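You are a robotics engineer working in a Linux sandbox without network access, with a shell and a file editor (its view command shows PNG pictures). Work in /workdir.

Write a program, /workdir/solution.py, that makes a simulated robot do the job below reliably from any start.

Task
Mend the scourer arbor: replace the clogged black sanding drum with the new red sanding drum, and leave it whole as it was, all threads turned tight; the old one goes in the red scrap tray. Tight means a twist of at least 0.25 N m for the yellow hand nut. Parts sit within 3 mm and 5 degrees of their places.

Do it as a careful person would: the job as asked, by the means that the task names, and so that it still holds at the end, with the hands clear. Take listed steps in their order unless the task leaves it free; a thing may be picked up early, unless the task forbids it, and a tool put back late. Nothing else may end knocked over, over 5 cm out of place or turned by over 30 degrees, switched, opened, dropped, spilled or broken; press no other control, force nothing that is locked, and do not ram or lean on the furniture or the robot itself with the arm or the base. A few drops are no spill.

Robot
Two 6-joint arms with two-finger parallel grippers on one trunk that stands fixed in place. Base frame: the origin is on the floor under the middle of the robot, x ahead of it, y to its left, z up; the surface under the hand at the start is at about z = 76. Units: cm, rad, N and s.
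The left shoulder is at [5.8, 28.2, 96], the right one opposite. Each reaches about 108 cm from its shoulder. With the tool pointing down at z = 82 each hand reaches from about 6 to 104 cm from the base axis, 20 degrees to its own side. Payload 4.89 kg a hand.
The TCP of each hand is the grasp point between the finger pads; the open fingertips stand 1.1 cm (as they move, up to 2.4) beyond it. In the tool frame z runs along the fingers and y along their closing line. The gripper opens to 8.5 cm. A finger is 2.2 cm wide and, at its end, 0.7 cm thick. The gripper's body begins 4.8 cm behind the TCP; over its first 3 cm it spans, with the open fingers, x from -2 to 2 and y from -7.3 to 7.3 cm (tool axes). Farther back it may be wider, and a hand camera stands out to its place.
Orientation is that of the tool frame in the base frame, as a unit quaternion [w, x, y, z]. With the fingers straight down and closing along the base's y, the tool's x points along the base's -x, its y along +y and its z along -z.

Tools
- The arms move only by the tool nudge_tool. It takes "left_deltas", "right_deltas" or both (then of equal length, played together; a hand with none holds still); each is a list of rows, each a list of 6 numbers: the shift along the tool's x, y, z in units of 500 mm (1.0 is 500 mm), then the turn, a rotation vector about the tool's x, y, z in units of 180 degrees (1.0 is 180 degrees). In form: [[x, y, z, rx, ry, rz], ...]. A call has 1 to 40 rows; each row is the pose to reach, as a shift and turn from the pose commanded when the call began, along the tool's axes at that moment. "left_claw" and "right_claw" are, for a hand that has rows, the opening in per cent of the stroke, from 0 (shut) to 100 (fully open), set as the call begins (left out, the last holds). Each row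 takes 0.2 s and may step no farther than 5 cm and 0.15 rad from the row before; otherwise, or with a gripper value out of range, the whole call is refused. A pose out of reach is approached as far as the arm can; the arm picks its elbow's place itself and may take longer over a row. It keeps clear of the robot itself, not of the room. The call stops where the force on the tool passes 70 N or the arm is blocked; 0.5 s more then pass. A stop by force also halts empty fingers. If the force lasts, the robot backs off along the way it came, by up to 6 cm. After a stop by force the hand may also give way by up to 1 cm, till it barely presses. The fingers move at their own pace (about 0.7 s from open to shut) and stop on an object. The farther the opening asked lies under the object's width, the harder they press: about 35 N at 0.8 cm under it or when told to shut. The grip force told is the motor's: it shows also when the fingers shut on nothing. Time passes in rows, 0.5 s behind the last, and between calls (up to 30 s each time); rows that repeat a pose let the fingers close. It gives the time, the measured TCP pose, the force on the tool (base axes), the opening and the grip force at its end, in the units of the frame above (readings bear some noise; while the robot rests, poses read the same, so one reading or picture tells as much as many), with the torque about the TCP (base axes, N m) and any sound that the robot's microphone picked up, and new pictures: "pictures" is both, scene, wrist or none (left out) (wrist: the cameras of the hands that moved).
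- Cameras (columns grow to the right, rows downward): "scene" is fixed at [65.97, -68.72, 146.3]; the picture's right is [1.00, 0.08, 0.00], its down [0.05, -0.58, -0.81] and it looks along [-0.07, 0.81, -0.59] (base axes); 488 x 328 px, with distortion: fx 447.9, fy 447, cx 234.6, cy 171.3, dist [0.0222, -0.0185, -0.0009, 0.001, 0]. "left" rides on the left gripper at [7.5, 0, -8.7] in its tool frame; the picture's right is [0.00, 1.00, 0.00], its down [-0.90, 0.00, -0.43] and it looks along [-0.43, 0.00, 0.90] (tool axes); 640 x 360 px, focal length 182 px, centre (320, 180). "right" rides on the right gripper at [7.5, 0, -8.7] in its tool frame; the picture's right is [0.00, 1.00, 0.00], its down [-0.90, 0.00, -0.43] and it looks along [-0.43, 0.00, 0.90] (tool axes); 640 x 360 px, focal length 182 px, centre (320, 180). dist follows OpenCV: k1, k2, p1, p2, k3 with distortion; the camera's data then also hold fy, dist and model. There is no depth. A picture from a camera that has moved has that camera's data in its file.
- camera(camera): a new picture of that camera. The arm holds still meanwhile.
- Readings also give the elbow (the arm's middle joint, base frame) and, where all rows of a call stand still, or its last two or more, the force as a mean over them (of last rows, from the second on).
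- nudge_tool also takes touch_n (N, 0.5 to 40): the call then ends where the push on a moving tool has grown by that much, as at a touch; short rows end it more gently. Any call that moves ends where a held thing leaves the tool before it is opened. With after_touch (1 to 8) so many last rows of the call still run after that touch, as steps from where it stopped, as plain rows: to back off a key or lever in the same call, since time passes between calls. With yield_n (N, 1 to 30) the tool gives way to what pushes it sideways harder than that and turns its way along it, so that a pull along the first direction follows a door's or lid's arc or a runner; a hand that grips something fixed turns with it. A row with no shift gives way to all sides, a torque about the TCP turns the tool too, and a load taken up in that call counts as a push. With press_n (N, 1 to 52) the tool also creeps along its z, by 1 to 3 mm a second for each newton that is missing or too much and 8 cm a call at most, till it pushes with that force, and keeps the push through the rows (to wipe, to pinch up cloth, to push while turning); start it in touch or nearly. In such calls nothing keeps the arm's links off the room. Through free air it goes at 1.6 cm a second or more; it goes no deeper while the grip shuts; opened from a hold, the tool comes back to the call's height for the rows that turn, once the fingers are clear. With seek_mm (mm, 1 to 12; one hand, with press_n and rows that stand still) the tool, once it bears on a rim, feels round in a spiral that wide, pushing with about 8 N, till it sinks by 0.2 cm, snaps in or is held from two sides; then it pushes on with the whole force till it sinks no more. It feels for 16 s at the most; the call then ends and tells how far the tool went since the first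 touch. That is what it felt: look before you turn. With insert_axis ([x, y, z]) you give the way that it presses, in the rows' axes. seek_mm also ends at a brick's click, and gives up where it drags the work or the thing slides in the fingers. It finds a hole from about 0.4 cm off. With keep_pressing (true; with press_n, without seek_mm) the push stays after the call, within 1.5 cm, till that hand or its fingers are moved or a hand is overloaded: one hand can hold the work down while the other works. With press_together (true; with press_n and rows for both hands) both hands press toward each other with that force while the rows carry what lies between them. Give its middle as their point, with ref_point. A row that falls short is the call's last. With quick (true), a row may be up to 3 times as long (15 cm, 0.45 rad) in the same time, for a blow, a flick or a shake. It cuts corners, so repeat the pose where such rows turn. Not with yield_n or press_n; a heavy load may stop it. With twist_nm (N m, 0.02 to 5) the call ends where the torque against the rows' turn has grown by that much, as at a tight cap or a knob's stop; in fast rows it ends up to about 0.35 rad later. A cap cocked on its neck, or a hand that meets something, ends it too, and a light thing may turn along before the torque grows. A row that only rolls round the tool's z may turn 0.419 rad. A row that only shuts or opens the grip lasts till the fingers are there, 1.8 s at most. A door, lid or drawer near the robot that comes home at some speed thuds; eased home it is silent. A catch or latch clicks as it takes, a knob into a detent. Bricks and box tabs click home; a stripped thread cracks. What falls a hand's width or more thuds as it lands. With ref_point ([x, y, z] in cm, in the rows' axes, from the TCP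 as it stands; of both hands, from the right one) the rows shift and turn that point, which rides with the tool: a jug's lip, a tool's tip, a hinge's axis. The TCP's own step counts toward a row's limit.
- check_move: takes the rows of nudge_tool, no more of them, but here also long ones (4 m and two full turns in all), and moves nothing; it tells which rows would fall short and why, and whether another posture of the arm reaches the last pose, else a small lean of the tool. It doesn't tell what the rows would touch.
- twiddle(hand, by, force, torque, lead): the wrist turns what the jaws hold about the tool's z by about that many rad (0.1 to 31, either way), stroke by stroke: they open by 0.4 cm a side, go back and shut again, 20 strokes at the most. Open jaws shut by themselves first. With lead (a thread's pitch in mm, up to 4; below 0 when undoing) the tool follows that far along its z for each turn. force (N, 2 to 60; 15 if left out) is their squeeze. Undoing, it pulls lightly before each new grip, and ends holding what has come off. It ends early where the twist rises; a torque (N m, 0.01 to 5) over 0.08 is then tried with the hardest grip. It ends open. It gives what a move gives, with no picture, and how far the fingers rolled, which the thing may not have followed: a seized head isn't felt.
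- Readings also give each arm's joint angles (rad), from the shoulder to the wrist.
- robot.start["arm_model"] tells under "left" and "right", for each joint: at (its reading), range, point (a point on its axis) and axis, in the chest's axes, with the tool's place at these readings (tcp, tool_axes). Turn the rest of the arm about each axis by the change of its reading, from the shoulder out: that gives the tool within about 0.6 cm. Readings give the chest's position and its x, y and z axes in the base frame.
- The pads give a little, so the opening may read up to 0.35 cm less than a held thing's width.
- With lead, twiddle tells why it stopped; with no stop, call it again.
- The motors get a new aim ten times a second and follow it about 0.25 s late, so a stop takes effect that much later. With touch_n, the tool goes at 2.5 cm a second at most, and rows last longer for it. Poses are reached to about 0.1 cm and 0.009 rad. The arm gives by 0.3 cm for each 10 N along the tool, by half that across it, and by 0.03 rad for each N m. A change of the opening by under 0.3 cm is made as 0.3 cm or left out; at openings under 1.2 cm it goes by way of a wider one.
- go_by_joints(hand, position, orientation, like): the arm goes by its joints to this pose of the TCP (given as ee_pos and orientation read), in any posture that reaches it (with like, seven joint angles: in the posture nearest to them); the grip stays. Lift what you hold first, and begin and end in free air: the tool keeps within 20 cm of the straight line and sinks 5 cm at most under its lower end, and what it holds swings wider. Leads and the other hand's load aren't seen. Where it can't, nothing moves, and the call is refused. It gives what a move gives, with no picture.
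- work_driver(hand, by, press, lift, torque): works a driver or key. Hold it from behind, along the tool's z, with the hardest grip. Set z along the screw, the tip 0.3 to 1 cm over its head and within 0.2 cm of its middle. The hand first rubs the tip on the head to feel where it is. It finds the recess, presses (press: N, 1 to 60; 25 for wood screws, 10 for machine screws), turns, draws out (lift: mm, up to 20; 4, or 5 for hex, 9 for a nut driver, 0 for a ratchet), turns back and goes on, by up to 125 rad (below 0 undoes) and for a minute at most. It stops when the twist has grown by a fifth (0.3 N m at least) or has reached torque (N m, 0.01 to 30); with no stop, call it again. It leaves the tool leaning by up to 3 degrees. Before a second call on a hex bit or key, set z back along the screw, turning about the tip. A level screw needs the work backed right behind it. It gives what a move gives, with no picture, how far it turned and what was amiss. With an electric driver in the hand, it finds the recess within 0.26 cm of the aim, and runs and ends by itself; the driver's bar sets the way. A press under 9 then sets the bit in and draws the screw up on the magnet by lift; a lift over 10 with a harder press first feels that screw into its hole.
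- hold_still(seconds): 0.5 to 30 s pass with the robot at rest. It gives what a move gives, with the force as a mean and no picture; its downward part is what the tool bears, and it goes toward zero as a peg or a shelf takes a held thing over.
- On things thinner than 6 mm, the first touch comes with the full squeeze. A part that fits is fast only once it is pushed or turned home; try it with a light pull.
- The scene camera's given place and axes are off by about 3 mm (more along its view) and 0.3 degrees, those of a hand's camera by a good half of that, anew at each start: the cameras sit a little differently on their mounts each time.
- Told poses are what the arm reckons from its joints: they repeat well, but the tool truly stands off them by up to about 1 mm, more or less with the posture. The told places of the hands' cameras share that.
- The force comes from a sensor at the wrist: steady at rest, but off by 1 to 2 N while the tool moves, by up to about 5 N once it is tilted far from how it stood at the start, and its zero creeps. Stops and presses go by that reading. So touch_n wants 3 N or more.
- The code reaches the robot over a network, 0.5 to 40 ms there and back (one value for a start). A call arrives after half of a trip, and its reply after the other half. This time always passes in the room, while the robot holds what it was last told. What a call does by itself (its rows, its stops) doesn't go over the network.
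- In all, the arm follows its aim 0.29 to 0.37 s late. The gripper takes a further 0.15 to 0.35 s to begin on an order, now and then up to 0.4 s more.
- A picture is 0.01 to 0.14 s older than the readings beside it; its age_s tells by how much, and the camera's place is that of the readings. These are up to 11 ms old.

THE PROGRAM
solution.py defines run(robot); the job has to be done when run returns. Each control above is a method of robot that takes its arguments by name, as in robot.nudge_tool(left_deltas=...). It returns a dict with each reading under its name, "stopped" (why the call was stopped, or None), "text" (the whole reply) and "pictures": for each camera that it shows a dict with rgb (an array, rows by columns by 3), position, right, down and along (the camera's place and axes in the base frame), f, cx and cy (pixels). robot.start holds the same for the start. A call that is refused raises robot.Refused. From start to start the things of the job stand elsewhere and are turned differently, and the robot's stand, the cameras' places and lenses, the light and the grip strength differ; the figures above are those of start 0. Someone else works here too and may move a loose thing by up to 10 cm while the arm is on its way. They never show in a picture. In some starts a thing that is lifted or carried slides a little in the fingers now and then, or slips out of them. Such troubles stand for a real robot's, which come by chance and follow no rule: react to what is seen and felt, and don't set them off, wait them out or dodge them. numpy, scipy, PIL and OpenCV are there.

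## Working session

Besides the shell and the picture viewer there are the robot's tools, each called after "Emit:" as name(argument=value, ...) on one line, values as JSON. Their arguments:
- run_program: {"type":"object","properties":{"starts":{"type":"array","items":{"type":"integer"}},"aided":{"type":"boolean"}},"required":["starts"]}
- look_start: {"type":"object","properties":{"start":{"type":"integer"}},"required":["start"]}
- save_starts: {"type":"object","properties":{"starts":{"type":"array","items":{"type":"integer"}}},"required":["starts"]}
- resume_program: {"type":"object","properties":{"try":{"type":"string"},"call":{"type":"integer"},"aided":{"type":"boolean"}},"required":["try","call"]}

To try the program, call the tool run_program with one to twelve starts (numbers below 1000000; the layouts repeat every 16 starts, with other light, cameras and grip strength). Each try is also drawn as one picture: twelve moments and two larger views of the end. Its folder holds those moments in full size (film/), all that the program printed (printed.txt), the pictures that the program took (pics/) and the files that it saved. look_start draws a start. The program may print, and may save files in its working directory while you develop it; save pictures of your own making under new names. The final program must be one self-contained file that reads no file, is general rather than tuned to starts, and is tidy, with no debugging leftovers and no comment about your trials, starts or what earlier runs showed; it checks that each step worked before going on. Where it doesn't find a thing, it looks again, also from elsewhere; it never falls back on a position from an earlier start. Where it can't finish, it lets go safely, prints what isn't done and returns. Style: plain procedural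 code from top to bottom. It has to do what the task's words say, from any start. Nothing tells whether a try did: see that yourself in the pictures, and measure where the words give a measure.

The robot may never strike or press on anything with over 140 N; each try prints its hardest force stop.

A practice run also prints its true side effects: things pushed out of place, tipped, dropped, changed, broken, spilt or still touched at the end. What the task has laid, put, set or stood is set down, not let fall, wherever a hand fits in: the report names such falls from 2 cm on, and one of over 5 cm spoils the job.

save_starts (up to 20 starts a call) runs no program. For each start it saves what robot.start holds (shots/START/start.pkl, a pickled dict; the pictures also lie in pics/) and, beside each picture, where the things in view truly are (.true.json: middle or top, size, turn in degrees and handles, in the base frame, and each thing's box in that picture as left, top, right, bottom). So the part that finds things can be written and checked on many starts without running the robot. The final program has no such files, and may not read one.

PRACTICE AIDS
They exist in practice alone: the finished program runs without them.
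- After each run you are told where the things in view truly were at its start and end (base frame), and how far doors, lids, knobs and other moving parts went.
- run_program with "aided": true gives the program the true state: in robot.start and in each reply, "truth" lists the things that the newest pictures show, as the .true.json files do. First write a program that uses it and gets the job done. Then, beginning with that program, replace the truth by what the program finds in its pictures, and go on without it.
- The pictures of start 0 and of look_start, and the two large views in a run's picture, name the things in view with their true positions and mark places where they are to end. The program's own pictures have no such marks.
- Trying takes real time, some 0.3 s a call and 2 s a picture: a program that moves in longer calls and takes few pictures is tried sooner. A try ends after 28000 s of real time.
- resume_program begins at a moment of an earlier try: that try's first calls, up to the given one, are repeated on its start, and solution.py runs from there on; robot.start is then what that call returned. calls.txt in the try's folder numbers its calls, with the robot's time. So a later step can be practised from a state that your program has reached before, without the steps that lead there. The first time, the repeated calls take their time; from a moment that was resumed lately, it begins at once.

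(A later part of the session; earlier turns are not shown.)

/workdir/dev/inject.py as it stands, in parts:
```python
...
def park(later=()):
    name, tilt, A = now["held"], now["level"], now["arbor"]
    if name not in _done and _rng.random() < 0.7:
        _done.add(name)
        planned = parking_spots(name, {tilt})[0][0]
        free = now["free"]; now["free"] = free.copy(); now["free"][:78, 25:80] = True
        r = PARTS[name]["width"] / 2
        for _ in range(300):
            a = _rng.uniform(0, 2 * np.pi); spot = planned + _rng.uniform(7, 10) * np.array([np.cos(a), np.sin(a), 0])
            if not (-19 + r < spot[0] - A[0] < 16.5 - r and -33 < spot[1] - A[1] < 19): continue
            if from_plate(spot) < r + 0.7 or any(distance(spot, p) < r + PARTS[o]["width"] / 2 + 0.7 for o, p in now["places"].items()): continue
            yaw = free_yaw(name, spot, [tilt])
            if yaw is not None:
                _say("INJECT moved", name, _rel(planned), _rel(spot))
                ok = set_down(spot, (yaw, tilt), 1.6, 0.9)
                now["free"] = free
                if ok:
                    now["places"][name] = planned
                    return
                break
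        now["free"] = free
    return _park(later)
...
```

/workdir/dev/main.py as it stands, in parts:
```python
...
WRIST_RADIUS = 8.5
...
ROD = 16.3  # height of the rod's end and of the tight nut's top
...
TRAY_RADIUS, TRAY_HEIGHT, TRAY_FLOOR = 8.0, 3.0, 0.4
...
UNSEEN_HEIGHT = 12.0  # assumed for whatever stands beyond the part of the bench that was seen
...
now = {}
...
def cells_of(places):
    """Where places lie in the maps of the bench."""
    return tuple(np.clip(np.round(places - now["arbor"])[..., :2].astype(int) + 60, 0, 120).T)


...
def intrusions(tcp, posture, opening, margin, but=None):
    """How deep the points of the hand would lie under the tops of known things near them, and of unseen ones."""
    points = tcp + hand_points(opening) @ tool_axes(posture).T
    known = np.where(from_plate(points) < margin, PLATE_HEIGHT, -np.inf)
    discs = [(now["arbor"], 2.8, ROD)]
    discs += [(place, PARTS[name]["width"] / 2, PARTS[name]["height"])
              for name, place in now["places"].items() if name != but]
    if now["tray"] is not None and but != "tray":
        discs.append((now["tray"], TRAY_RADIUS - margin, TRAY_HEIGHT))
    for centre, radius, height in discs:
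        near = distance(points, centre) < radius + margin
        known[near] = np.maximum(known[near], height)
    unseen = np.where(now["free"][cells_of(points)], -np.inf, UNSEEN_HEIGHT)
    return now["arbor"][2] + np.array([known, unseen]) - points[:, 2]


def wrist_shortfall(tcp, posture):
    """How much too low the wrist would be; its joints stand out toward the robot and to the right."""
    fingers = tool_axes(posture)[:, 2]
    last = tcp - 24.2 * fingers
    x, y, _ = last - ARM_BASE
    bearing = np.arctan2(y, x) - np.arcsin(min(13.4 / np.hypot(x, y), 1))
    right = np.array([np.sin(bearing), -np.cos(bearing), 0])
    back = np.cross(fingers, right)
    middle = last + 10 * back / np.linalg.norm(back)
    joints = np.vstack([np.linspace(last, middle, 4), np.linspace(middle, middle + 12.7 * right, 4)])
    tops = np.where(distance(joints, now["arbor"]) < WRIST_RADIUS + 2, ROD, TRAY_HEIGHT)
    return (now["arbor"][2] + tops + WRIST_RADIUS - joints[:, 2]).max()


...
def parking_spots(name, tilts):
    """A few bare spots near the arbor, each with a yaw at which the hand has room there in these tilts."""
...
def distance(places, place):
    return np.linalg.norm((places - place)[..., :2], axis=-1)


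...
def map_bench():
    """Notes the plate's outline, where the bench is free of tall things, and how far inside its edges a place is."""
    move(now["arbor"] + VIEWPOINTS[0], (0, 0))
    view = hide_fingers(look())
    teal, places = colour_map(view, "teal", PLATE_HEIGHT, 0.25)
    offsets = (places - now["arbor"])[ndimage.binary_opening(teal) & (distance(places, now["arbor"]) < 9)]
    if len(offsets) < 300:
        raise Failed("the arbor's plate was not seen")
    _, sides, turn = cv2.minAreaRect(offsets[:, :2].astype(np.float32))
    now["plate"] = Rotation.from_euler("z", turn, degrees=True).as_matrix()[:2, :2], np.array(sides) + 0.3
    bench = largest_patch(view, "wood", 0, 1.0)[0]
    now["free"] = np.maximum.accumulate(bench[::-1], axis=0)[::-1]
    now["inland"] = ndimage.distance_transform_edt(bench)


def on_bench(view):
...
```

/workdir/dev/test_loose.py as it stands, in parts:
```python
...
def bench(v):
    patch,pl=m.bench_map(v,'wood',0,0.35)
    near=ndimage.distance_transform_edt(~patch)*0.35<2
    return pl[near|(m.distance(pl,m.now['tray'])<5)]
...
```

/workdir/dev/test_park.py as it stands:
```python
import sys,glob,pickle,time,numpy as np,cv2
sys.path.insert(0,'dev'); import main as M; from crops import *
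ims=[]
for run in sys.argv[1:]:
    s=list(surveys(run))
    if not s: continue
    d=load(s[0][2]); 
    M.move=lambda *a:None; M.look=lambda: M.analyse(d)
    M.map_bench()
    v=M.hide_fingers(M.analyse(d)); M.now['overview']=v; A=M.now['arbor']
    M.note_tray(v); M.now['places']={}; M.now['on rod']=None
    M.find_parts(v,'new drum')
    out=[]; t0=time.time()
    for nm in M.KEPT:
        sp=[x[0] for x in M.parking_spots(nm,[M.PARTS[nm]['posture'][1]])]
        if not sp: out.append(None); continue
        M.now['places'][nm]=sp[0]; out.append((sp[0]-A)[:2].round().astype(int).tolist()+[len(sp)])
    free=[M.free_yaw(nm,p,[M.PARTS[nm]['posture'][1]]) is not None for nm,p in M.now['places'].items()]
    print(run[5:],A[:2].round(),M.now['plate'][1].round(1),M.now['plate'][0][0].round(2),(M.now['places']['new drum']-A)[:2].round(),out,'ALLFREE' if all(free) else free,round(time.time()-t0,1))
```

View /workdir/pics/m.png

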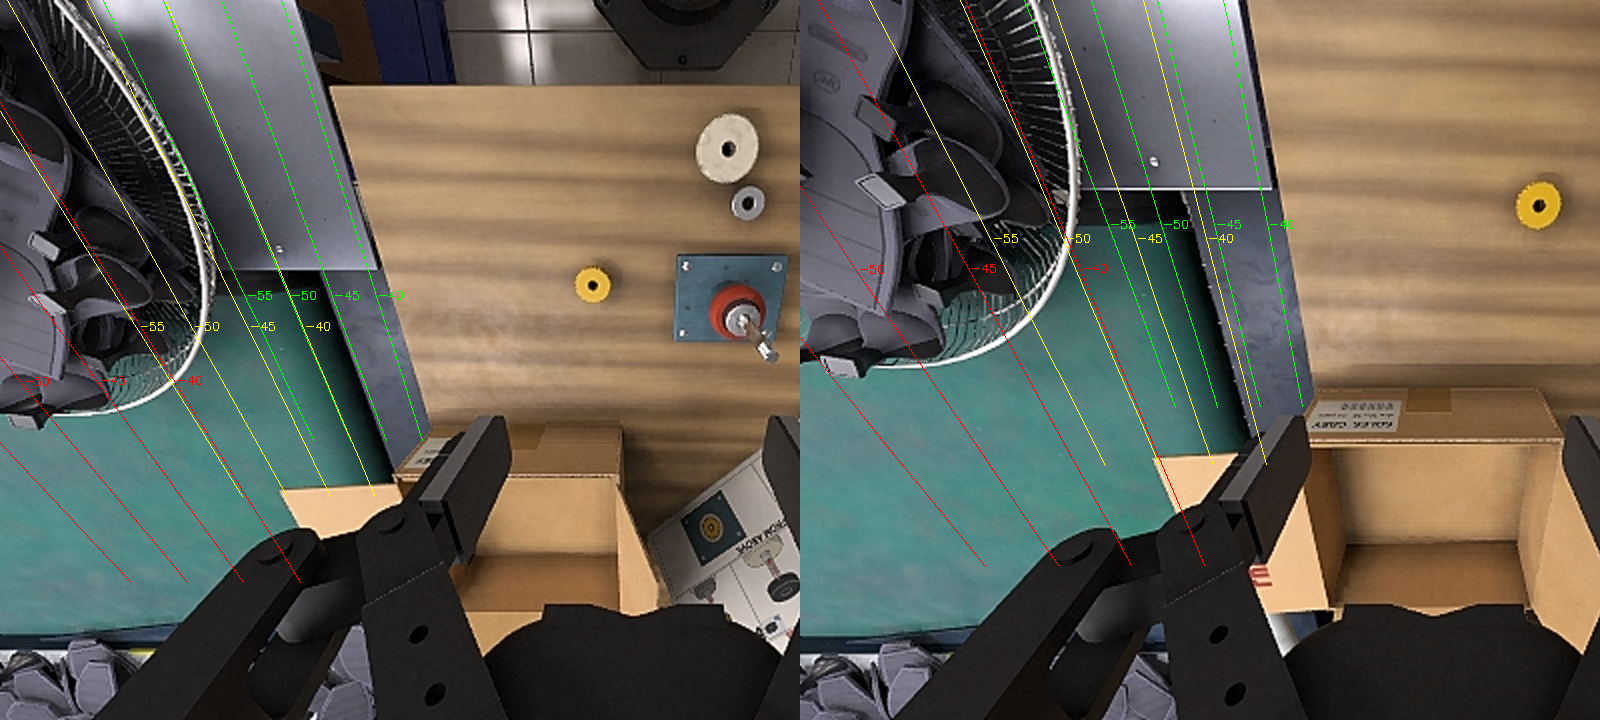

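```bash
cd /workdir && python - <<'E'
s=open('dev/main.py').read()
def rep(a,b,n=1):
    global s
    assert s.count(a)==n,(a,s.count(a))
    s=s.replace(a,b)
rep('np.where(now["free"][cells_of(points)], -np.inf, UNSEEN_HEIGHT)','np.where(now["beyond"][cells_of(points)] > 0, UNSEEN_HEIGHT, -np.inf)')
rep('''    tops = np.where(distance(joints, now["arbor"]) < WRIST_RADIUS + 2, ROD, TRAY_HEIGHT)
''','''    tops = np.clip(now["beyond"][cells_of(joints)], TRAY_HEIGHT, UNSEEN_HEIGHT)
    tops[distance(joints, now["arbor"]) < WRIST_RADIUS + 2] = ROD
''')
rep('''    """Notes the plate's outline, where the bench is free of tall things, and how far inside its edges a place is."""''',
'''    """Notes the plate's outline, and how far each place is inside the bench that was seen, or beside or behind it."""''')
rep('''    now["free"] = np.maximum.accumulate(bench[::-1], axis=0)[::-1]
    now["inland"] = ndimage.distance_transform_edt(bench)
''','''    now["inland"] = ndimage.distance_transform_edt(bench)
    now["beyond"] = ndimage.distance_transform_edt(~np.maximum.accumulate(bench[::-1], axis=0)[::-1])
''')
open('dev/main.py','w').write(s)
s=open('dev/inject.py').read()
s=s.replace('''free = now["free"]; now["free"] = free.copy(); now["free"][:78, 25:80] = True''','''free = now["beyond"]; now["beyond"] = free.copy(); now["beyond"][:78, 25:80] = 0''').replace('now["free"]','now["beyond"]')
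open('dev/inject.py','w').write(s)
E
grep -n '"free"' dev/main.py dev/tail.py dev/inject*.py
python dev/test_park.py runs/018_start* runs/016_start2[2-3] runs/017_start33 runs/015_start1[89] runs/015_start2[01] 2>&1 | cut -c1-230
```

```text
018_start36 [71.  4.] [12. 10.] [ 0. -1.] [  0. -22.] [[-5, -14, 3], [5, -14, 3], [-11, 10, 3], [-13, -7, 3], [-2, 14, 3], [-16, 2, 3]] ALLFREE 0.3
018_start37 [76. -1.] [12. 10.] [ 0. -1.] [  4. -16.] [[-6, -14, 3], [-11, 10, 3], [-13, -7, 3], [-3, -23, 3], [10, -8, 3], [-16, 2, 3]] ALLFREE 0.3
018_start38 [61. -1.] [12.3 10. ] [ 0. -1.] [-12. -14.] [[-2, -15, 3], [-11, 10, 3], [1, 15, 3], [8, -13, 3], [-14, -4, 3], [5, -22, 3]] ALLFREE 0.8
018_start39 [61.  4.] [12. 10.] [ 0. -1.] [-13. -16.] [[-3, -15, 3], [4, 14, 3], [-11, 9, 3], [7, -13, 3], [-13, -6, 3], [4, -22, 3]] ALLFREE 0.9
018_start40 [66.  4.] [12.3  9.8] [ 0. -1.] [ -6. -10.] [[3, -15, 3], [-11, 9, 3], [1, 15, 3], [-5, -20, 3], [-14, -5, 3], [10, -8, 3]] ALLFREE 0.9
018_start41 [61. -1.] [12. 10.] [ 0. -1.] [  5. -16.] [[-5, -14, 3], [4, 14, 3], [-11, 10, 3], [-13, -7, 3], [10, -8, 3], [-16, 2, 3]] ALLFREE 0.7
018_start42 [66. -1.] [12. 10.] [ 0. -1.] [ -5. -23.] [[-1, -14, 3], [-10, -11, 3], [-11, 10, 3], [1, 15, 3], [-14, -2, 3], [9, -12, 3]] [False, True, True, True, True, True, True] 0.2
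018_start43 [56. -1.] [12. 10.] [ 0. -1.] [-10. -23.] [[-2, -15, 3], [-11, -10, 3], [-11, 9, 3], [2, 15, 3], [8, -13, 3], [-15, 0, 3]] [False, True, True, True, True, True, True] 0.3
018_start44 [71.  4.] [12.   9.8] [ 0. -1.] [ -5. -29.] [[-2, -15, 3], [-11, 10, 3], [-11, -10, 3], [8, -13, 3], [-2, 14, 3], [-14, 0, 3]] [False, True, True, True, True, True, True] 0.2
018_start45 [56. -1.] [12. 10.] [ 0. -1.] [  7. -25.] [[-3, -15, 3], [4, 14, 3], [-11, -10, 3], [-11, 9, 3], [7, -13, 3], [-15, 0, 3]] [False, True, True, True, True, True, True] 0.2
018_start46 [46. -1.] [12.   9.8] [ 0. -1.] [ -2. -16.] [[-10, -11, 3], [4, 14, 3], [-11, 10, 3], [7, -12, 3], [-14, -2, 3], [-10, -21, 3]] ALLFREE 0.2
018_start47 [61. -1.] [12. 10.] [ 0. -1.] [-11. -12.] [[-1, -15, 3], [4, 14, 3], [-11, 9, 3], [-14, -3, 3], [8, -12, 3], [-8, -22, 3]] ALLFREE 0.4
016_start22 [61. -1.] [11.8 10. ] [ 0. -1.] [-12. -14.] [[-2, -15, 3], [-11, 9, 3], [1, 15, 3], [-14, -4, 3], [7, -12, 3], [5, -22, 3]] ALLFREE 0.6
016_start23 [61.  4.] [12.   9.8] [ 0. -1.] [-13. -16.] [[-3, -15, 3], [4, 14, 3], [-11, 9, 3], [7, -13, 3], [-10, -7, 3], [-16, 1, 3]] ALLFREE 0.4
017_start33 [76.  4.] [12.   9.8] [ 0. -1.] [-11. -19.] [[-2, -15, 3], [-11, 10, 3], [-10, -10, 3], [8, -13, 3], [-14, -1, 3], [5, -22, 3]] ALLFREE 1.6
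015_start18 [66. -1.] [12. 10.] [ 0. -1.] [  6. -13.] [[-4, -14, 3], [4, 14, 3], [-11, 10, 3], [-12, -9, 3], [-14, 1, 3], [-9, -22, 3]] ALLFREE 0.9
015_start19 [56. -1.] [11.8 10. ] [ 0. -1.] [  5. -23.] [[-2, -15, 3], [4, 14, 3], [-11, -10, 3], [-11, 10, 3], [8, -13, 3], [-14, 0, 3]] [False, True, True, True, True, True, True] 0.4
015_start20 [71.  4.] [12. 10.] [ 0. -1.] [  1. -22.] [[-5, -14, 3], [-11, 10, 3], [6, -14, 3], [-12, -7, 3], [10, -5, 3], [-3, 14, 3]] ALLFREE 0.3
015_start21 [76. -1.] [12. 10.] [ 0. -1.] [  4. -16.] [[-6, -14, 3], [-11, 10, 3], [-13, -7, 3], [-1, 12, 3], [10, -8, 3], [-16, 2, 3]] ALLFREE 1.1
```

```bash
cd /workdir && cat >> dev/test_park.py <<'E'
    M.now['places'].pop('new drum')
    print('      7th',[((s-A)[:2].round().tolist(),y) for s,y in M.parking_spots('new drum',{0.0,45.0})], 'nut flip', [((s-A)[:2].round().tolist(),y) for s,y in M.parking_spots('nut',{0.0,*M.QUARTER_TURN})])
E
python dev/test_park.py runs/018_start4[2-6] runs/018_start3[67] runs/015_start19 runs/017_start33 2>&1 | cut -c1-230
```

```text
018_start42 [66. -1.] [12. 10.] [ 0. -1.] [ -5. -23.] [[-1, -14, 3], [-10, -11, 3], [-11, 10, 3], [1, 15, 3], [-14, -2, 3], [9, -12, 3]] [False, True, True, True, True, True, True] 0.2
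      7th [([6.0, -21.0], -90.0), ([-11.0, -21.0], -90.0), ([-16.0, -14.0], -105.0)] nut flip [([-16.0, -15.0], -90.0), ([-16.0, 5.0], -90.0), ([-16.0, -7.0], -90.0)]
018_start43 [56. -1.] [12. 10.] [ 0. -1.] [-10. -23.] [[-2, -15, 3], [-11, -10, 3], [-11, 9, 3], [2, 15, 3], [8, -13, 3], [-15, 0, 3]] [False, True, True, True, True, True, True] 0.3
      7th [([5.0, -22.0], -90.0), ([-15.0, -18.0], -90.0), ([-3.0, -21.0], -90.0)] nut flip [([-16.0, -15.0], -90.0), ([-10.0, -4.0], -90.0), ([-16.0, 4.0], -90.0)]
018_start44 [71.  4.] [12.   9.8] [ 0. -1.] [ -5. -29.] [[-2, -15, 3], [-11, 10, 3], [-11, -10, 3], [8, -13, 3], [-2, 14, 3], [-14, 0, 3]] [False, True, True, True, True, True, True] 0.2
      7th [([5.0, -22.0], -90.0), ([-10.0, -20.0], -90.0), ([-15.0, 15.0], -90.0)] nut flip [([-10.0, 4.0], -90.0)]
018_start45 [56. -1.] [12. 10.] [ 0. -1.] [  7. -25.] [[-3, -15, 3], [4, 14, 3], [-11, -10, 3], [-11, 9, 3], [7, -13, 3], [-15, 0, 3]] [False, True, True, True, True, True, True] 0.3
      7th [([-11.0, -20.0], -90.0), ([1.0, -22.0], -90.0), ([-4.0, 14.0], -120.0)] nut flip [([-16.0, -15.0], -90.0), ([-9.0, 13.0], -90.0), ([-10.0, 4.0], -90.0)]
018_start46 [46. -1.] [12.   9.8] [ 0. -1.] [ -2. -16.] [[-10, -11, 3], [4, 14, 3], [-11, 10, 3], [7, -12, 3], [-14, -2, 3], [-10, -21, 3]] ALLFREE 0.3
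      7th [([3.0, -21.0], -90.0), ([-6.0, 15.0], -105.0), ([-15.0, 15.0], -90.0)] nut flip [([-16.0, -14.0], -90.0), ([-16.0, 5.0], -90.0), ([-10.0, -7.0], -90.0)]
018_start36 [71.  4.] [12. 10.] [ 0. -1.] [  0. -22.] [[-5, -14, 3], [5, -14, 3], [-11, 10, 3], [-13, -7, 3], [-2, 14, 3], [-16, 2, 3]] ALLFREE 0.2
      7th [([-10.0, -22.0], -90.0), ([-16.0, -16.0], -90.0), ([-15.0, 15.0], -90.0)] nut flip [([-16.0, -13.0], -90.0), ([-10.0, 1.0], -90.0)]
018_start37 [76. -1.] [12. 10.] [ 0. -1.] [  4. -16.] [[-6, -14, 3], [-11, 10, 3], [-13, -7, 3], [-3, -23, 3], [10, -8, 3], [-16, 2, 3]] ALLFREE 0.3
      7th [([-3.0, 14.0], -120.0), ([-13.0, -21.0], -90.0), ([0.0, -11.0], -135.0)] nut flip [([-16.0, -15.0], -90.0), ([-10.0, 1.0], -90.0)]
015_start19 [56. -1.] [11.8 10. ] [ 0. -1.] [  5. -23.] [[-2, -15, 3], [4, 14, 3], [-11, -10, 3], [-11, 10, 3], [8, -13, 3], [-14, 0, 3]] [False, True, True, True, True, True, True] 0.3
      7th [([-10.0, -20.0], -90.0), ([-1.0, -22.0], -90.0), ([-6.0, 15.0], -105.0)] nut flip [([-16.0, -15.0], -90.0), ([-10.0, 4.0], -90.0)]
017_start33 [76.  4.] [12.   9.8] [ 0. -1.] [-11. -19.] [[-2, -15, 3], [-11, 10, 3], [-10, -10, 3], [8, -13, 3], [-14, -1, 3], [5, -22, 3]] ALLFREE 1.2
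      7th [([-6.0, -22.0], -90.0), ([-15.0, -14.0], -105.0), ([-15.0, 15.0], -90.0)] nut flip []
```

```bash
cd /workdir && cat dev/main.py dev/tail.py > solution.py && python -c "import solution" && rm -f trace.txt
```

```text
(no output)
```

Emit:
run_program(starts=[48,49,50,51,52,53,54,55,56,57,58,59])

```text
start 48: the program ran to its end; ended at 1079 s after 367 calls; force stops 0; side effects: none; picture: runs/021_start48/film.png
truly, at the start (base frame, cm): new red sanding drum middle [57.1, -12.9, 77.5], turned 39.0 degrees; blue sanding drum middle [61.0, -1.0, 85.0], turned -90.0 degrees; felt bob middle [61.0, -1.0, 88.4], turned -90.0 degrees; arbor flange middle [61.0, -1.0, 89.9], turned -90.0 degrees; yellow hand nut middle [61.0, -1.0, 91.3], turned -90.0 degrees; clogged black sanding drum middle [61.0, -1.0, 81.1], turned -90.0 degrees; red scrap tray top [51.0, 24.0, 76.4], turned -90.0 degrees; red scrap tray middle [51.0, 24.0, 77.5], turned -90.0 degrees; low carton front flap middle [81.2, -26.0, 81.9], turned to -60.0 degrees (shut 0.0, open 150.0); low carton left flap middle [91.5, -11.5, 91.4], turned to 110.0 degrees (shut 0.0, open 150.0)
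truly, at the end (base frame, cm): new red sanding drum middle [61.0, -1.0, 81.1], turned 40.0 degrees; blue sanding drum middle [61.0, -1.0, 85.0], turned -92.0 degrees; felt bob middle [61.0, -1.0, 88.4], turned -90.0 degrees; arbor flange middle [61.0, -1.0, 89.9], turned -85.0 degrees; yellow hand nut middle [61.0, -1.0, 91.3], turned -51.0 degrees; clogged black sanding drum middle [51.1, 24.0, 77.9], turned -91.0 degrees; red scrap tray top [51.0, 24.0, 76.4], turned -90.0 degrees; low carton left flap middle [91.5, -11.5, 91.4], turned to 110.0 degrees (shut 0.0, open 150.0); low carton front flap middle [81.2, -26.0, 81.9], turned to -60.0 degrees (shut 0.0, open 150.0)
truly, parts that move: low carton front flap turns from 0 (shut) to 150 (open) degrees: -60 at the start, -60 to -60 on the way, -60 at the end; low carton left flap turns from 0 (shut) to 150 (open) degrees: 110 at the start, 110 to 110 on the way, 110 at the end; low carton right flap turns from 0 (shut) to 150 (open) degrees: 176 at the start, 176 to 176 on the way, 176 at the end; low carton back flap turns from 0 (shut) to 150 (open) degrees: 125 at the start, 125 to 125 on the way, 125 at the end
The upper spacer: it slipped out of the fingers. Looking again.
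Done: the arbor is whole, its nut bears 0.52 N m, and the old drum is in the tray.

start 49: the program ran to its end; ended at 1001 s after 332 calls; force stops 0; side effects: none; picture: runs/021_start49/film.png
truly, at the start (base frame, cm): new red sanding drum middle [64.6, -15.4, 77.5], turned 142.0 degrees; blue sanding drum middle [76.0, 4.0, 85.0], turned -90.0 degrees; felt bob middle [76.0, 4.0, 88.4], turned -90.0 degrees; arbor flange middle [76.0, 4.0, 89.9], turned -90.0 degrees; yellow hand nut middle [76.0, 4.0, 91.3], turned -90.0 degrees; clogged black sanding drum middle [76.0, 4.0, 81.1], turned -90.0 degrees; red scrap tray top [66.0, 29.0, 76.4], turned -90.0 degrees; red scrap tray middle [66.0, 29.0, 77.5], turned -90.0 degrees
truly, at the end (base frame, cm): new red sanding drum middle [76.0, 4.0, 81.1], turned 142.0 degrees; blue sanding drum middle [76.0, 4.0, 85.0], turned -90.0 degrees; felt bob middle [76.0, 4.0, 88.4], turned -103.0 degrees; arbor flange middle [76.0, 4.0, 89.9], turned -91.0 degrees; yellow hand nut middle [76.0, 4.0, 91.3], turned -62.0 degrees; clogged black sanding drum middle [66.1, 29.5, 77.9], turned -90.0 degrees; red scrap tray top [66.0, 29.0, 76.4], turned -90.0 degrees; low carton left flap middle [106.5, -6.5, 91.4], turned to 110.0 degrees (shut 0.0, open 150.0); low carton front flap middle [96.2, -21.0, 81.9], turned to -60.0 degrees (shut 0.0, open 150.0)
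truly, parts that move: low carton left flap turns from 0 (shut) to 150 (open) degrees: 110 at the start, 110 to 110 on the way, 110 at the end; low carton front flap turns from 0 (shut) to 150 (open) degrees: -60 at the start, -60 to -60 on the way, -60 at the end; low carton right flap turns from 0 (shut) to 150 (open) degrees: 176 at the start, 176 to 176 on the way, 176 at the end; low carton back flap turns from 0 (shut) to 150 (open) degrees: 125 at the start, 125 to 125 on the way, 125 at the end
Done: the arbor is whole, its nut bears 0.39 N m, and the old drum is in the tray.

start 50: the program ran to its end; ended at 1102 s after 373 calls; force stops 0; side effects: none; picture: runs/021_start50/film.png
truly, at the start (base frame, cm): new red sanding drum middle [72.1, -14.5, 77.5], turned -123.0 degrees; arbor spacer middle [66.0, -1.0, 83.2], turned -90.0 degrees; blue sanding drum middle [66.0, -1.0, 85.0], turned -90.0 degrees; felt bob middle [66.0, -1.0, 88.4], turned -90.0 degrees; arbor flange middle [66.0, -1.0, 89.9], turned -90.0 degrees; yellow hand nut middle [66.0, -1.0, 91.3], turned -90.0 degrees; clogged black sanding drum middle [66.0, -1.0, 81.1], turned -90.0 degrees; red scrap tray top [56.0, 24.0, 76.4], turned -90.0 degrees; red scrap tray middle [56.0, 24.0, 77.5], turned -90.0 degrees
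truly, at the end (base frame, cm): new red sanding drum middle [66.0, -1.0, 81.1], turned -125.0 degrees; arbor spacer middle [66.0, -1.0, 83.2], turned -103.0 degrees; blue sanding drum middle [66.0, -1.0, 85.0], turned -92.0 degrees; felt bob middle [66.0, -1.0, 88.4], turned -94.0 degrees; arbor flange middle [66.0, -1.0, 89.9], turned -90.0 degrees; yellow hand nut middle [66.0, -1.0, 91.3], turned -64.0 degrees; clogged black sanding drum middle [56.3, 24.1, 77.9], turned -95.0 degrees; red scrap tray top [56.1, 24.0, 76.4], turned -90.0 degrees; low carton left flap middle [96.5, -11.5, 91.4], turned to 110.0 degrees (shut 0.0, open 150.0); low carton front flap middle [86.2, -26.0, 81.9], turned to -60.0 degrees (shut 0.0, open 150.0)
truly, parts that move: low carton front flap turns from 0 (shut) to 150 (open) degrees: -60 at the start, -60 to -60 on the way, -60 at the end; low carton left flap turns from 0 (shut) to 150 (open) degrees: 110 at the start, 110 to 110 on the way, 110 at the end; low carton right flap turns from 0 (shut) to 150 (open) degrees: 176 at the start, 176 to 176 on the way, 176 at the end; low carton back flap turns from 0 (shut) to 150 (open) degrees: 125 at the start, 125 to 125 on the way, 125 at the end
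The blue drum: it slipped out of the fingers. Looking again.
Done: the arbor is whole, its nut bears 0.43 N m, and the old drum is in the tray.

start 51: the program ran to its end; ended at 1157 s after 392 calls; force stops 0; side effects: none; picture: runs/021_start51/film.png
truly, at the start (base frame, cm): new red sanding drum middle [61.6, -23.6, 77.5], turned -95.0 degrees; arbor spacer middle [56.0, -1.0, 83.2], turned -90.0 degrees; blue sanding drum middle [56.0, -1.0, 85.0], turned -90.0 degrees; felt bob middle [56.0, -1.0, 88.4], turned -90.0 degrees; arbor flange middle [56.0, -1.0, 89.9], turned -90.0 degrees; yellow hand nut middle [56.0, -1.0, 91.3], turned -90.0 degrees; clogged black sanding drum middle [56.0, -1.0, 81.1], turned -90.0 degrees; red scrap tray top [46.0, 24.0, 76.4], turned -90.0 degrees; low carton front flap middle [76.2, -26.0, 81.9], turned to -60.0 degrees (shut 0.0, open 150.0); low carton left flap middle [86.5, -11.5, 91.4], turned to 110.0 degrees (shut 0.0, open 150.0); low carton right flap middle [86.5, -44.5, 86.2], turned to 176.0 degrees (shut 0.0, open 150.0); red scrap tray middle [46.0, 24.0, 77.5], turned -90.0 degrees; low carton middle [86.5, -26.0, 80.7], turned -90.0 degrees; arbor leaflet middle [84.4, 12.7, 89.3], turned -51.0 degrees; low carton back flap middle [102.0, -26.0, 89.4], turned to 125.0 degrees (shut 0.0, open 150.0)
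truly, at the end (base frame, cm): new red sanding drum middle [56.0, -1.0, 81.1], turned -97.0 degrees; blue sanding drum middle [56.0, -1.0, 85.0], turned -94.0 degrees; felt bob middle [56.0, -1.0, 88.4], turned -89.0 degrees; arbor flange middle [56.0, -1.0, 89.9], turned -77.0 degrees; yellow hand nut middle [56.0, -1.0, 91.3], turned -71.0 degrees; clogged black sanding drum middle [46.2, 24.8, 77.9], turned -93.0 degrees; red scrap tray top [46.0, 24.0, 76.4], turned -90.0 degrees; low carton left flap middle [86.5, -11.5, 91.4], turned to 110.0 degrees (shut 0.0, open 150.0); low carton front flap middle [76.2, -26.0, 81.9], turned to -60.0 degrees (shut 0.0, open 150.0)
truly, parts that move: low carton front flap turns from 0 (shut) to 150 (open) degrees: -60 at the start, -60 to -60 on the way, -60 at the end; low carton left flap turns from 0 (shut) to 150 (open) degrees: 110 at the start, 110 to 110 on the way, 110 at the end; low carton right flap turns from 0 (shut) to 150 (open) degrees: 176 at the start, 176 to 176 on the way, 176 at the end; low carton back flap turns from 0 (shut) to 150 (open) degrees: 125 at the start, 125 to 125 on the way, 125 at the end
The flange: it slipped out of the fingers. Looking again.
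Done: the arbor is whole, its nut bears 0.38 N m, and the old drum is in the tray.

start 52: the program ran to its end; ended at 953 s after 381 calls; force stops 0; side effects: none; picture: runs/021_start52/film.png
truly, at the start (base frame, cm): new red sanding drum middle [71.3, -18.3, 77.5], turned -179.0 degrees; blue sanding drum middle [71.0, 4.0, 85.0], turned -90.0 degrees; felt bob middle [71.0, 4.0, 88.4], turned -90.0 degrees; arbor flange middle [71.0, 4.0, 89.9], turned -90.0 degrees; yellow hand nut middle [71.0, 4.0, 91.3], turned -90.0 degrees; clogged black sanding drum middle [71.0, 4.0, 81.1], turned -90.0 degrees; red scrap tray top [61.0, 29.0, 76.4], turned -90.0 degrees; red scrap tray middle [61.0, 29.0, 77.5], turned -90.0 degrees
truly, at the end (base frame, cm): new red sanding drum middle [71.0, 4.0, 81.1], turned -179.0 degrees; arbor spacer middle [89.9, -1.0, 76.6], turned -129.0 degrees; blue sanding drum middle [69.1, 18.0, 77.2], turned -120.0 degrees; arbor spacer middle [58.1, -3.1, 76.6], turned -90.0 degrees; felt bob middle [60.0, 13.9, 77.0], turned -90.0 degrees; arbor flange middle [76.1, -10.1, 76.5], turned -89.0 degrees; yellow hand nut middle [66.0, -10.1, 76.9], turned -14.0 degrees; clogged black sanding drum middle [61.3, 29.6, 77.9], turned -90.0 degrees; red scrap tray top [61.1, 28.9, 76.4], turned -90.0 degrees; red scrap tray middle [61.1, 28.9, 77.5], turned -90.0 degrees
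truly, parts that move: low carton left flap turns from 0 (shut) to 150 (open) degrees: 110 at the start, 110 to 110 on the way, 110 at the end; low carton front flap turns from 0 (shut) to 150 (open) degrees: -60 at the start, -60 to -60 on the way, -60 at the end; low carton right flap turns from 0 (shut) to 150 (open) degrees: 176 at the start, 176 to 176 on the way, 176 at the end; low carton back flap turns from 0 (shut) to 150 (open) degrees: 125 at the start, 125 to 125 on the way, 125 at the end
The lower spacer: it is not where it was seen. Looking again.
The lower spacer: the fingers did not close on it. Looking again.
The lower spacer: the fingers did not close on it. Looking again.
The lower spacer: the fingers did not close on it. Looking again.
The lower spacer: the fingers did not close on it. Looking again.
The lower spacer: the fingers did not close on it. Looking again.
The lower spacer: the fingers did not close on it. Looking again.
The lower spacer: the fingers did not close on it. Looking again.
The lower spacer: the fingers did not close on it. Looking again.
Stopped: the lower spacer could not be brought to its place. Not done: fit the lower spacer; fit the blue drum; fit the upper spacer; fit the felt bob; fit the flange; fit the nut; see that the old drum is in the tray.

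start 53: the program ran to its end; ended at 1157 s after 395 calls; force stops 0; side effects: none; picture: runs/021_start53/film.png
truly, at the start (base frame, cm): new red sanding drum middle [80.0, -17.2, 77.5], turned -88.0 degrees; blue sanding drum middle [76.0, -1.0, 85.0], turned -90.0 degrees; felt bob middle [76.0, -1.0, 88.4], turned -90.0 degrees; arbor flange middle [76.0, -1.0, 89.9], turned -90.0 degrees; yellow hand nut middle [76.0, -1.0, 91.3], turned -90.0 degrees; clogged black sanding drum middle [76.0, -1.0, 81.1], turned -90.0 degrees; red scrap tray top [66.0, 24.0, 76.4], turned -90.0 degrees; red scrap tray middle [66.0, 24.0, 77.5], turned -90.0 degrees
truly, at the end (base frame, cm): new red sanding drum middle [76.0, -1.0, 81.1], turned -57.0 degrees; blue sanding drum middle [76.0, -1.0, 85.0], turned -90.0 degrees; felt bob middle [76.0, -1.0, 88.4], turned -85.0 degrees; arbor flange middle [76.0, -1.0, 89.9], turned -90.0 degrees; yellow hand nut middle [76.0, -1.0, 91.3], turned 116.0 degrees; clogged black sanding drum middle [66.1, 24.5, 77.9], turned -92.0 degrees; red scrap tray top [66.0, 24.0, 76.4], turned -90.0 degrees; low carton left flap middle [106.5, -11.5, 91.4], turned to 110.0 degrees (shut 0.0, open 150.0); low carton front flap middle [96.2, -26.0, 81.9], turned to -60.0 degrees (shut 0.0, open 150.0)
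truly, parts that move: low carton front flap turns from 0 (shut) to 150 (open) degrees: -60 at the start, -60 to -60 on the way, -60 at the end; low carton left flap turns from 0 (shut) to 150 (open) degrees: 110 at the start, 110 to 110 on the way, 110 at the end; low carton back flap turns from 0 (shut) to 150 (open) degrees: 125 at the start, 125 to 125 on the way, 125 at the end; low carton right flap turns from 0 (shut) to 150 (open) degrees: 176 at the start, 176 to 176 on the way, 176 at the end
The nut: it slipped out of the fingers. Looking again.
The lower spacer: it is not where it was seen. Looking again.
Done: the arbor is whole, its nut bears 0.39 N m, and the old drum is in the tray.

start 54: the program ran to its end; ended at 1040 s after 342 calls; force stops 0; side effects: none; picture: runs/021_start54/film.png
truly, at the start (base frame, cm): new red sanding drum middle [49.1, -15.0, 77.5], turned -171.0 degrees; arbor spacer middle [61.0, -1.0, 83.2], turned -90.0 degrees; blue sanding drum middle [61.0, -1.0, 85.0], turned -90.0 degrees; felt bob middle [61.0, -1.0, 88.4], turned -90.0 degrees; arbor flange middle [61.0, -1.0, 89.9], turned -90.0 degrees; yellow hand nut middle [61.0, -1.0, 91.3], turned -90.0 degrees; clogged black sanding drum middle [61.0, -1.0, 81.1], turned -90.0 degrees; red scrap tray top [51.0, 24.0, 76.4], turned -90.0 degrees; red scrap tray middle [51.0, 24.0, 77.5], turned -90.0 degrees; low carton front flap middle [81.2, -26.0, 81.9], turned to -60.0 degrees (shut 0.0, open 150.0)
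truly, at the end (base frame, cm): new red sanding drum middle [61.0, -1.0, 81.1], turned -171.0 degrees; arbor spacer middle [61.0, -1.0, 83.2], turned -92.0 degrees; blue sanding drum middle [61.0, -1.0, 85.0], turned -96.0 degrees; felt bob middle [61.0, -1.0, 88.4], turned -91.0 degrees; arbor flange middle [61.0, -1.0, 89.9], turned -90.0 degrees; yellow hand nut middle [61.0, -1.0, 91.3], turned -64.0 degrees; clogged black sanding drum middle [51.0, 24.5, 77.9], turned -90.0 degrees; red scrap tray top [51.0, 24.0, 76.4], turned -90.0 degrees; low carton left flap middle [91.5, -11.5, 91.4], turned to 110.0 degrees (shut 0.0, open 150.0); low carton front flap middle [81.2, -26.0, 81.9], turned to -60.0 degrees (shut 0.0, open 150.0)
truly, parts that move: low carton front flap turns from 0 (shut) to 150 (open) degrees: -60 at the start, -60 to -60 on the way, -60 at the end; low carton left flap turns from 0 (shut) to 150 (open) degrees: 110 at the start, 110 to 110 on the way, 110 at the end; low carton right flap turns from 0 (shut) to 150 (open) degrees: 176 at the start, 176 to 176 on the way, 176 at the end; low carton back flap turns from 0 (shut) to 150 (open) degrees: 125 at the start, 125 to 125 on the way, 125 at the end
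Done: the arbor is whole, its nut bears 0.37 N m, and the old drum is in the tray.

start 55: the program ran to its end; ended at 1065 s after 347 calls; force stops 0; side effects: none; picture: runs/021_start55/film.png
truly, at the start (base frame, cm): new red sanding drum middle [47.8, -12.1, 77.5], turned -144.0 degrees; blue sanding drum middle [61.0, 4.0, 85.0], turned -90.0 degrees; felt bob middle [61.0, 4.0, 88.4], turned -90.0 degrees; arbor flange middle [61.0, 4.0, 89.9], turned -90.0 degrees; yellow hand nut middle [61.0, 4.0, 91.3], turned -90.0 degrees; clogged black sanding drum middle [61.0, 4.0, 81.1], turned -90.0 degrees; red scrap tray top [51.0, 29.0, 76.4], turned -90.0 degrees; red scrap tray middle [51.0, 29.0, 77.5], turned -90.0 degrees; low carton front flap middle [81.2, -21.0, 81.9], turned to -60.0 degrees (shut 0.0, open 150.0)
truly, at the end (base frame, cm): new red sanding drum middle [61.0, 4.0, 81.1], turned -138.0 degrees; blue sanding drum middle [61.0, 4.0, 85.0], turned -96.0 degrees; felt bob middle [61.0, 4.0, 88.4], turned -90.0 degrees; arbor flange middle [61.0, 4.0, 89.9], turned -90.0 degrees; yellow hand nut middle [61.0, 4.0, 91.3], turned -50.0 degrees; clogged black sanding drum middle [50.9, 29.4, 77.9], turned -90.0 degrees; red scrap tray top [51.0, 29.0, 76.4], turned -90.0 degrees; low carton left flap middle [91.5, -6.5, 91.4], turned to 110.0 degrees (shut 0.0, open 150.0); low carton front flap middle [81.2, -21.0, 81.9], turned to -60.0 degrees (shut 0.0, open 150.0)
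truly, parts that move: low carton front flap turns from 0 (shut) to 150 (open) degrees: -60 at the start, -60 to -60 on the way, -60 at the end; low carton left flap turns from 0 (shut) to 150 (open) degrees: 110 at the start, 110 to 110 on the way, 110 at the end; low carton right flap turns from 0 (shut) to 150 (open) degrees: 176 at the start, 176 to 176 on the way, 176 at the end; low carton back flap turns from 0 (shut) to 150 (open) degrees: 125 at the start, 125 to 125 on the way, 125 at the end
Done: the arbor is whole, its nut bears 0.42 N m, and the old drum is in the tray.

start 56: the program ran to its end; ended at 1054 s after 367 calls; force stops 0; side effects: none; picture: runs/021_start56/film.png
truly, at the start (base frame, cm): new red sanding drum middle [60.2, -5.8, 77.5], turned -180.0 degrees; blue sanding drum middle [66.0, 4.0, 85.0], turned -90.0 degrees; felt bob middle [66.0, 4.0, 88.4], turned -90.0 degrees; arbor flange middle [66.0, 4.0, 89.9], turned -90.0 degrees; yellow hand nut middle [66.0, 4.0, 91.3], turned -90.0 degrees; clogged black sanding drum middle [66.0, 4.0, 81.1], turned -90.0 degrees; red scrap tray top [56.0, 29.0, 76.4], turned -90.0 degrees; red scrap tray middle [56.0, 29.0, 77.5], turned -90.0 degrees
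truly, at the end (base frame, cm): new red sanding drum middle [66.0, 4.0, 81.1], turned 179.0 degrees; blue sanding drum middle [66.0, 4.0, 85.0], turned -91.0 degrees; felt bob middle [66.0, 4.0, 88.4], turned -100.0 degrees; arbor flange middle [66.0, 4.0, 89.9], turned -91.0 degrees; yellow hand nut middle [66.0, 4.0, 91.3], turned -50.0 degrees; clogged black sanding drum middle [56.5, 29.4, 77.9], turned -93.0 degrees; red scrap tray top [56.2, 29.0, 76.4], turned -90.0 degrees; low carton left flap middle [96.5, -6.5, 91.4], turned to 110.0 degrees (shut 0.0, open 150.0); low carton front flap middle [86.2, -21.0, 81.9], turned to -60.0 degrees (shut 0.0, open 150.0); arbor leaflet middle [93.1, 15.3, 89.3], turned -47.0 degrees
truly, parts that move: low carton left flap turns from 0 (shut) to 150 (open) degrees: 110 at the start, 110 to 110 on the way, 110 at the end; low carton front flap turns from 0 (shut) to 150 (open) degrees: -60 at the start, -60 to -60 on the way, -60 at the end; low carton right flap turns from 0 (shut) to 150 (open) degrees: 176 at the start, 176 to 176 on the way, 176 at the end; low carton back flap turns from 0 (shut) to 150 (open) degrees: 125 at the start, 125 to 125 on the way, 125 at the end
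The upper spacer: it is not where it was seen. Looking again.
Done: the arbor is whole, its nut bears 0.48 N m, and the old drum is in the tray.

start 57: the program ran to its end; ended at 1069 s after 346 calls; force stops 0; side effects: none; picture: runs/021_start57/film.png
truly, at the start (base frame, cm): new red sanding drum middle [66.0, -17.2, 77.5], turned 111.0 degrees; arbor spacer middle [61.0, -1.0, 83.2], turned -90.0 degrees; blue sanding drum middle [61.0, -1.0, 85.0], turned -90.0 degrees; felt bob middle [61.0, -1.0, 88.4], turned -90.0 degrees; arbor flange middle [61.0, -1.0, 89.9], turned -90.0 degrees; yellow hand nut middle [61.0, -1.0, 91.3], turned -90.0 degrees; clogged black sanding drum middle [61.0, -1.0, 81.1], turned -90.0 degrees; red scrap tray top [51.0, 24.0, 76.4], turned -90.0 degrees; red scrap tray middle [51.0, 24.0, 77.5], turned -90.0 degrees; low carton front flap middle [81.2, -26.0, 81.9], turned to -60.0 degrees (shut 0.0, open 150.0); low carton left flap middle [91.5, -11.5, 91.4], turned to 110.0 degrees (shut 0.0, open 150.0)
truly, at the end (base frame, cm): new red sanding drum middle [61.0, -1.0, 81.1], turned 109.0 degrees; arbor spacer middle [61.0, -1.0, 83.2], turned -103.0 degrees; blue sanding drum middle [61.0, -1.0, 85.0], turned -90.0 degrees; felt bob middle [61.0, -1.0, 88.4], turned -89.0 degrees; arbor flange middle [61.0, -1.0, 89.9], turned -90.0 degrees; yellow hand nut middle [61.0, -1.0, 91.3], turned -62.0 degrees; clogged black sanding drum middle [51.2, 24.4, 77.9], turned -90.0 degrees; red scrap tray top [51.0, 24.0, 76.4], turned -90.0 degrees; low carton left flap middle [91.5, -11.5, 91.4], turned to 110.0 degrees (shut 0.0, open 150.0); low carton front flap middle [81.2, -26.0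, 81.9], turned to -60.0 degrees (shut 0.0, open 150.0)
truly, parts that move: low carton front flap turns from 0 (shut) to 150 (open) degrees: -60 at the start, -60 to -60 on the way, -60 at the end; low carton left flap turns from 0 (shut) to 150 (open) degrees: 110 at the start, 110 to 110 on the way, 110 at the end; low carton back flap turns from 0 (shut) to 150 (open) degrees: 125 at the start, 125 to 125 on the way, 125 at the end; low carton right flap turns from 0 (shut) to 150 (open) degrees: 176 at the start, 176 to 176 on the way, 176 at the end
The upper spacer: it is not where it was seen. Looking again.
Done: the arbor is whole, its nut bears 0.40 N m, and the old drum is in the tray.

start 58: the program ran to its end; ended at 1044 s after 351 calls; force stops 0; side effects: none; picture: runs/021_start58/film.png
truly, at the start (base frame, cm): new red sanding drum middle [60.8, -23.7, 77.5], turned -155.0 degrees; arbor spacer middle [66.0, -1.0, 83.2], turned -90.0 degrees; blue sanding drum middle [66.0, -1.0, 85.0], turned -90.0 degrees; felt bob middle [66.0, -1.0, 88.4], turned -90.0 degrees; arbor flange middle [66.0, -1.0, 89.9], turned -90.0 degrees; yellow hand nut middle [66.0, -1.0, 91.3], turned -90.0 degrees; clogged black sanding drum middle [66.0, -1.0, 81.1], turned -90.0 degrees; red scrap tray top [56.0, 24.0, 76.4], turned -90.0 degrees; red scrap tray middle [56.0, 24.0, 77.5], turned -90.0 degrees; low carton front flap middle [86.2, -26.0, 81.9], turned to -60.0 degrees (shut 0.0, open 150.0); low carton left flap middle [96.5, -11.5, 91.4], turned to 110.0 degrees (shut 0.0, open 150.0); tipped sole middle [59.7, -64.2, 86.7], turned -34.0 degrees
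truly, at the end (base frame, cm): new red sanding drum middle [66.0, -1.0, 81.1], turned -156.0 degrees; blue sanding drum middle [66.0, -1.0, 85.0], turned -93.0 degrees; felt bob middle [66.0, -1.0, 88.4], turned -99.0 degrees; arbor flange middle [66.0, -1.0, 89.9], turned -90.0 degrees; yellow hand nut middle [66.0, -1.0, 91.3], turned -63.0 degrees; clogged black sanding drum middle [56.8, 24.3, 77.9], turned -92.0 degrees; red scrap tray top [56.4, 23.9, 76.4], turned -90.0 degrees; low carton left flap middle [96.5, -11.5, 91.4], turned to 110.0 degrees (shut 0.0, open 150.0); low carton front flap middle [86.2, -26.0, 81.9], turned to -60.0 degrees (shut 0.0, open 150.0); arbor leaflet middle [92.9, 11.5, 89.3], turned -46.0 degrees
truly, parts that move: low carton front flap turns from 0 (shut) to 150 (open) degrees: -60 at the start, -60 to -60 on the way, -60 at the end; low carton left flap turns from 0 (shut) to 150 (open) degrees: 110 at the start, 110 to 110 on the way, 110 at the end; low carton right flap turns from 0 (shut) to 150 (open) degrees: 176 at the start, 176 to 176 on the way, 176 at the end; low carton back flap turns from 0 (shut) to 150 (open) degrees: 125 at the start, 125 to 125 on the way, 125 at the end
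Done: the arbor is whole, its nut bears 0.39 N m, and the old drum is in the tray.

start 59: the program ran to its end; ended at 1080 s after 351 calls; force stops 0; side effects: none; picture: runs/021_start59/film.png
truly, at the start (base frame, cm): new red sanding drum middle [46.0, -23.6, 77.5], turned 18.0 degrees; arbor spacer middle [56.0, -1.0, 83.2], turned -90.0 degrees; blue sanding drum middle [56.0, -1.0, 85.0], turned -90.0 degrees; felt bob middle [56.0, -1.0, 88.4], turned -90.0 degrees; arbor flange middle [56.0, -1.0, 89.9], turned -90.0 degrees; yellow hand nut middle [56.0, -1.0, 91.3], turned -90.0 degrees; clogged black sanding drum middle [56.0, -1.0, 81.1], turned -90.0 degrees; red scrap tray top [46.0, 24.0, 76.4], turned -90.0 degrees; red scrap tray middle [46.0, 24.0, 77.5], turned -90.0 degrees; low carton left flap middle [86.5, -11.5, 91.4], turned to 110.0 degrees (shut 0.0, open 150.0); low carton front flap middle [76.2, -26.0, 81.9], turned to -60.0 degrees (shut 0.0, open 150.0)
truly, at the end (base frame, cm): new red sanding drum middle [56.0, -1.0, 81.1], turned 13.0 degrees; arbor spacer middle [56.0, -1.0, 83.2], turned -101.0 degrees; blue sanding drum middle [56.0, -1.0, 85.0], turned -91.0 degrees; felt bob middle [56.0, -1.0, 88.4], turned -90.0 degrees; arbor flange middle [56.0, -1.0, 89.9], turned -72.0 degrees; yellow hand nut middle [56.0, -1.0, 91.3], turned -62.0 degrees; clogged black sanding drum middle [46.0, 24.6, 77.9], turned -94.0 degrees; red scrap tray top [46.0, 24.0, 76.4], turned -90.0 degrees; low carton left flap middle [86.5, -11.5, 91.4], turned to 110.0 degrees (shut 0.0, open 150.0); low carton front flap middle [76.2, -26.0, 81.9], turned to -60.0 degrees (shut 0.0, open 150.0)
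truly, parts that move: low carton left flap turns from 0 (shut) to 150 (open) degrees: 110 at the start, 110 to 110 on the way, 110 at the end; low carton front flap turns from 0 (shut) to 150 (open) degrees: -60 at the start, -60 to -60 on the way, -60 at the end; low carton right flap turns from 0 (shut) to 150 (open) degrees: 176 at the start, 176 to 176 on the way, 176 at the end; low carton back flap turns from 0 (shut) to 150 (open) degrees: 125 at the start, 125 to 125 on the way, 125 at the end
The flange: it slipped out of the fingers. Looking again.
Done: the arbor is whole, its nut bears 0.45 N m, and the old drum is in the tray.
```

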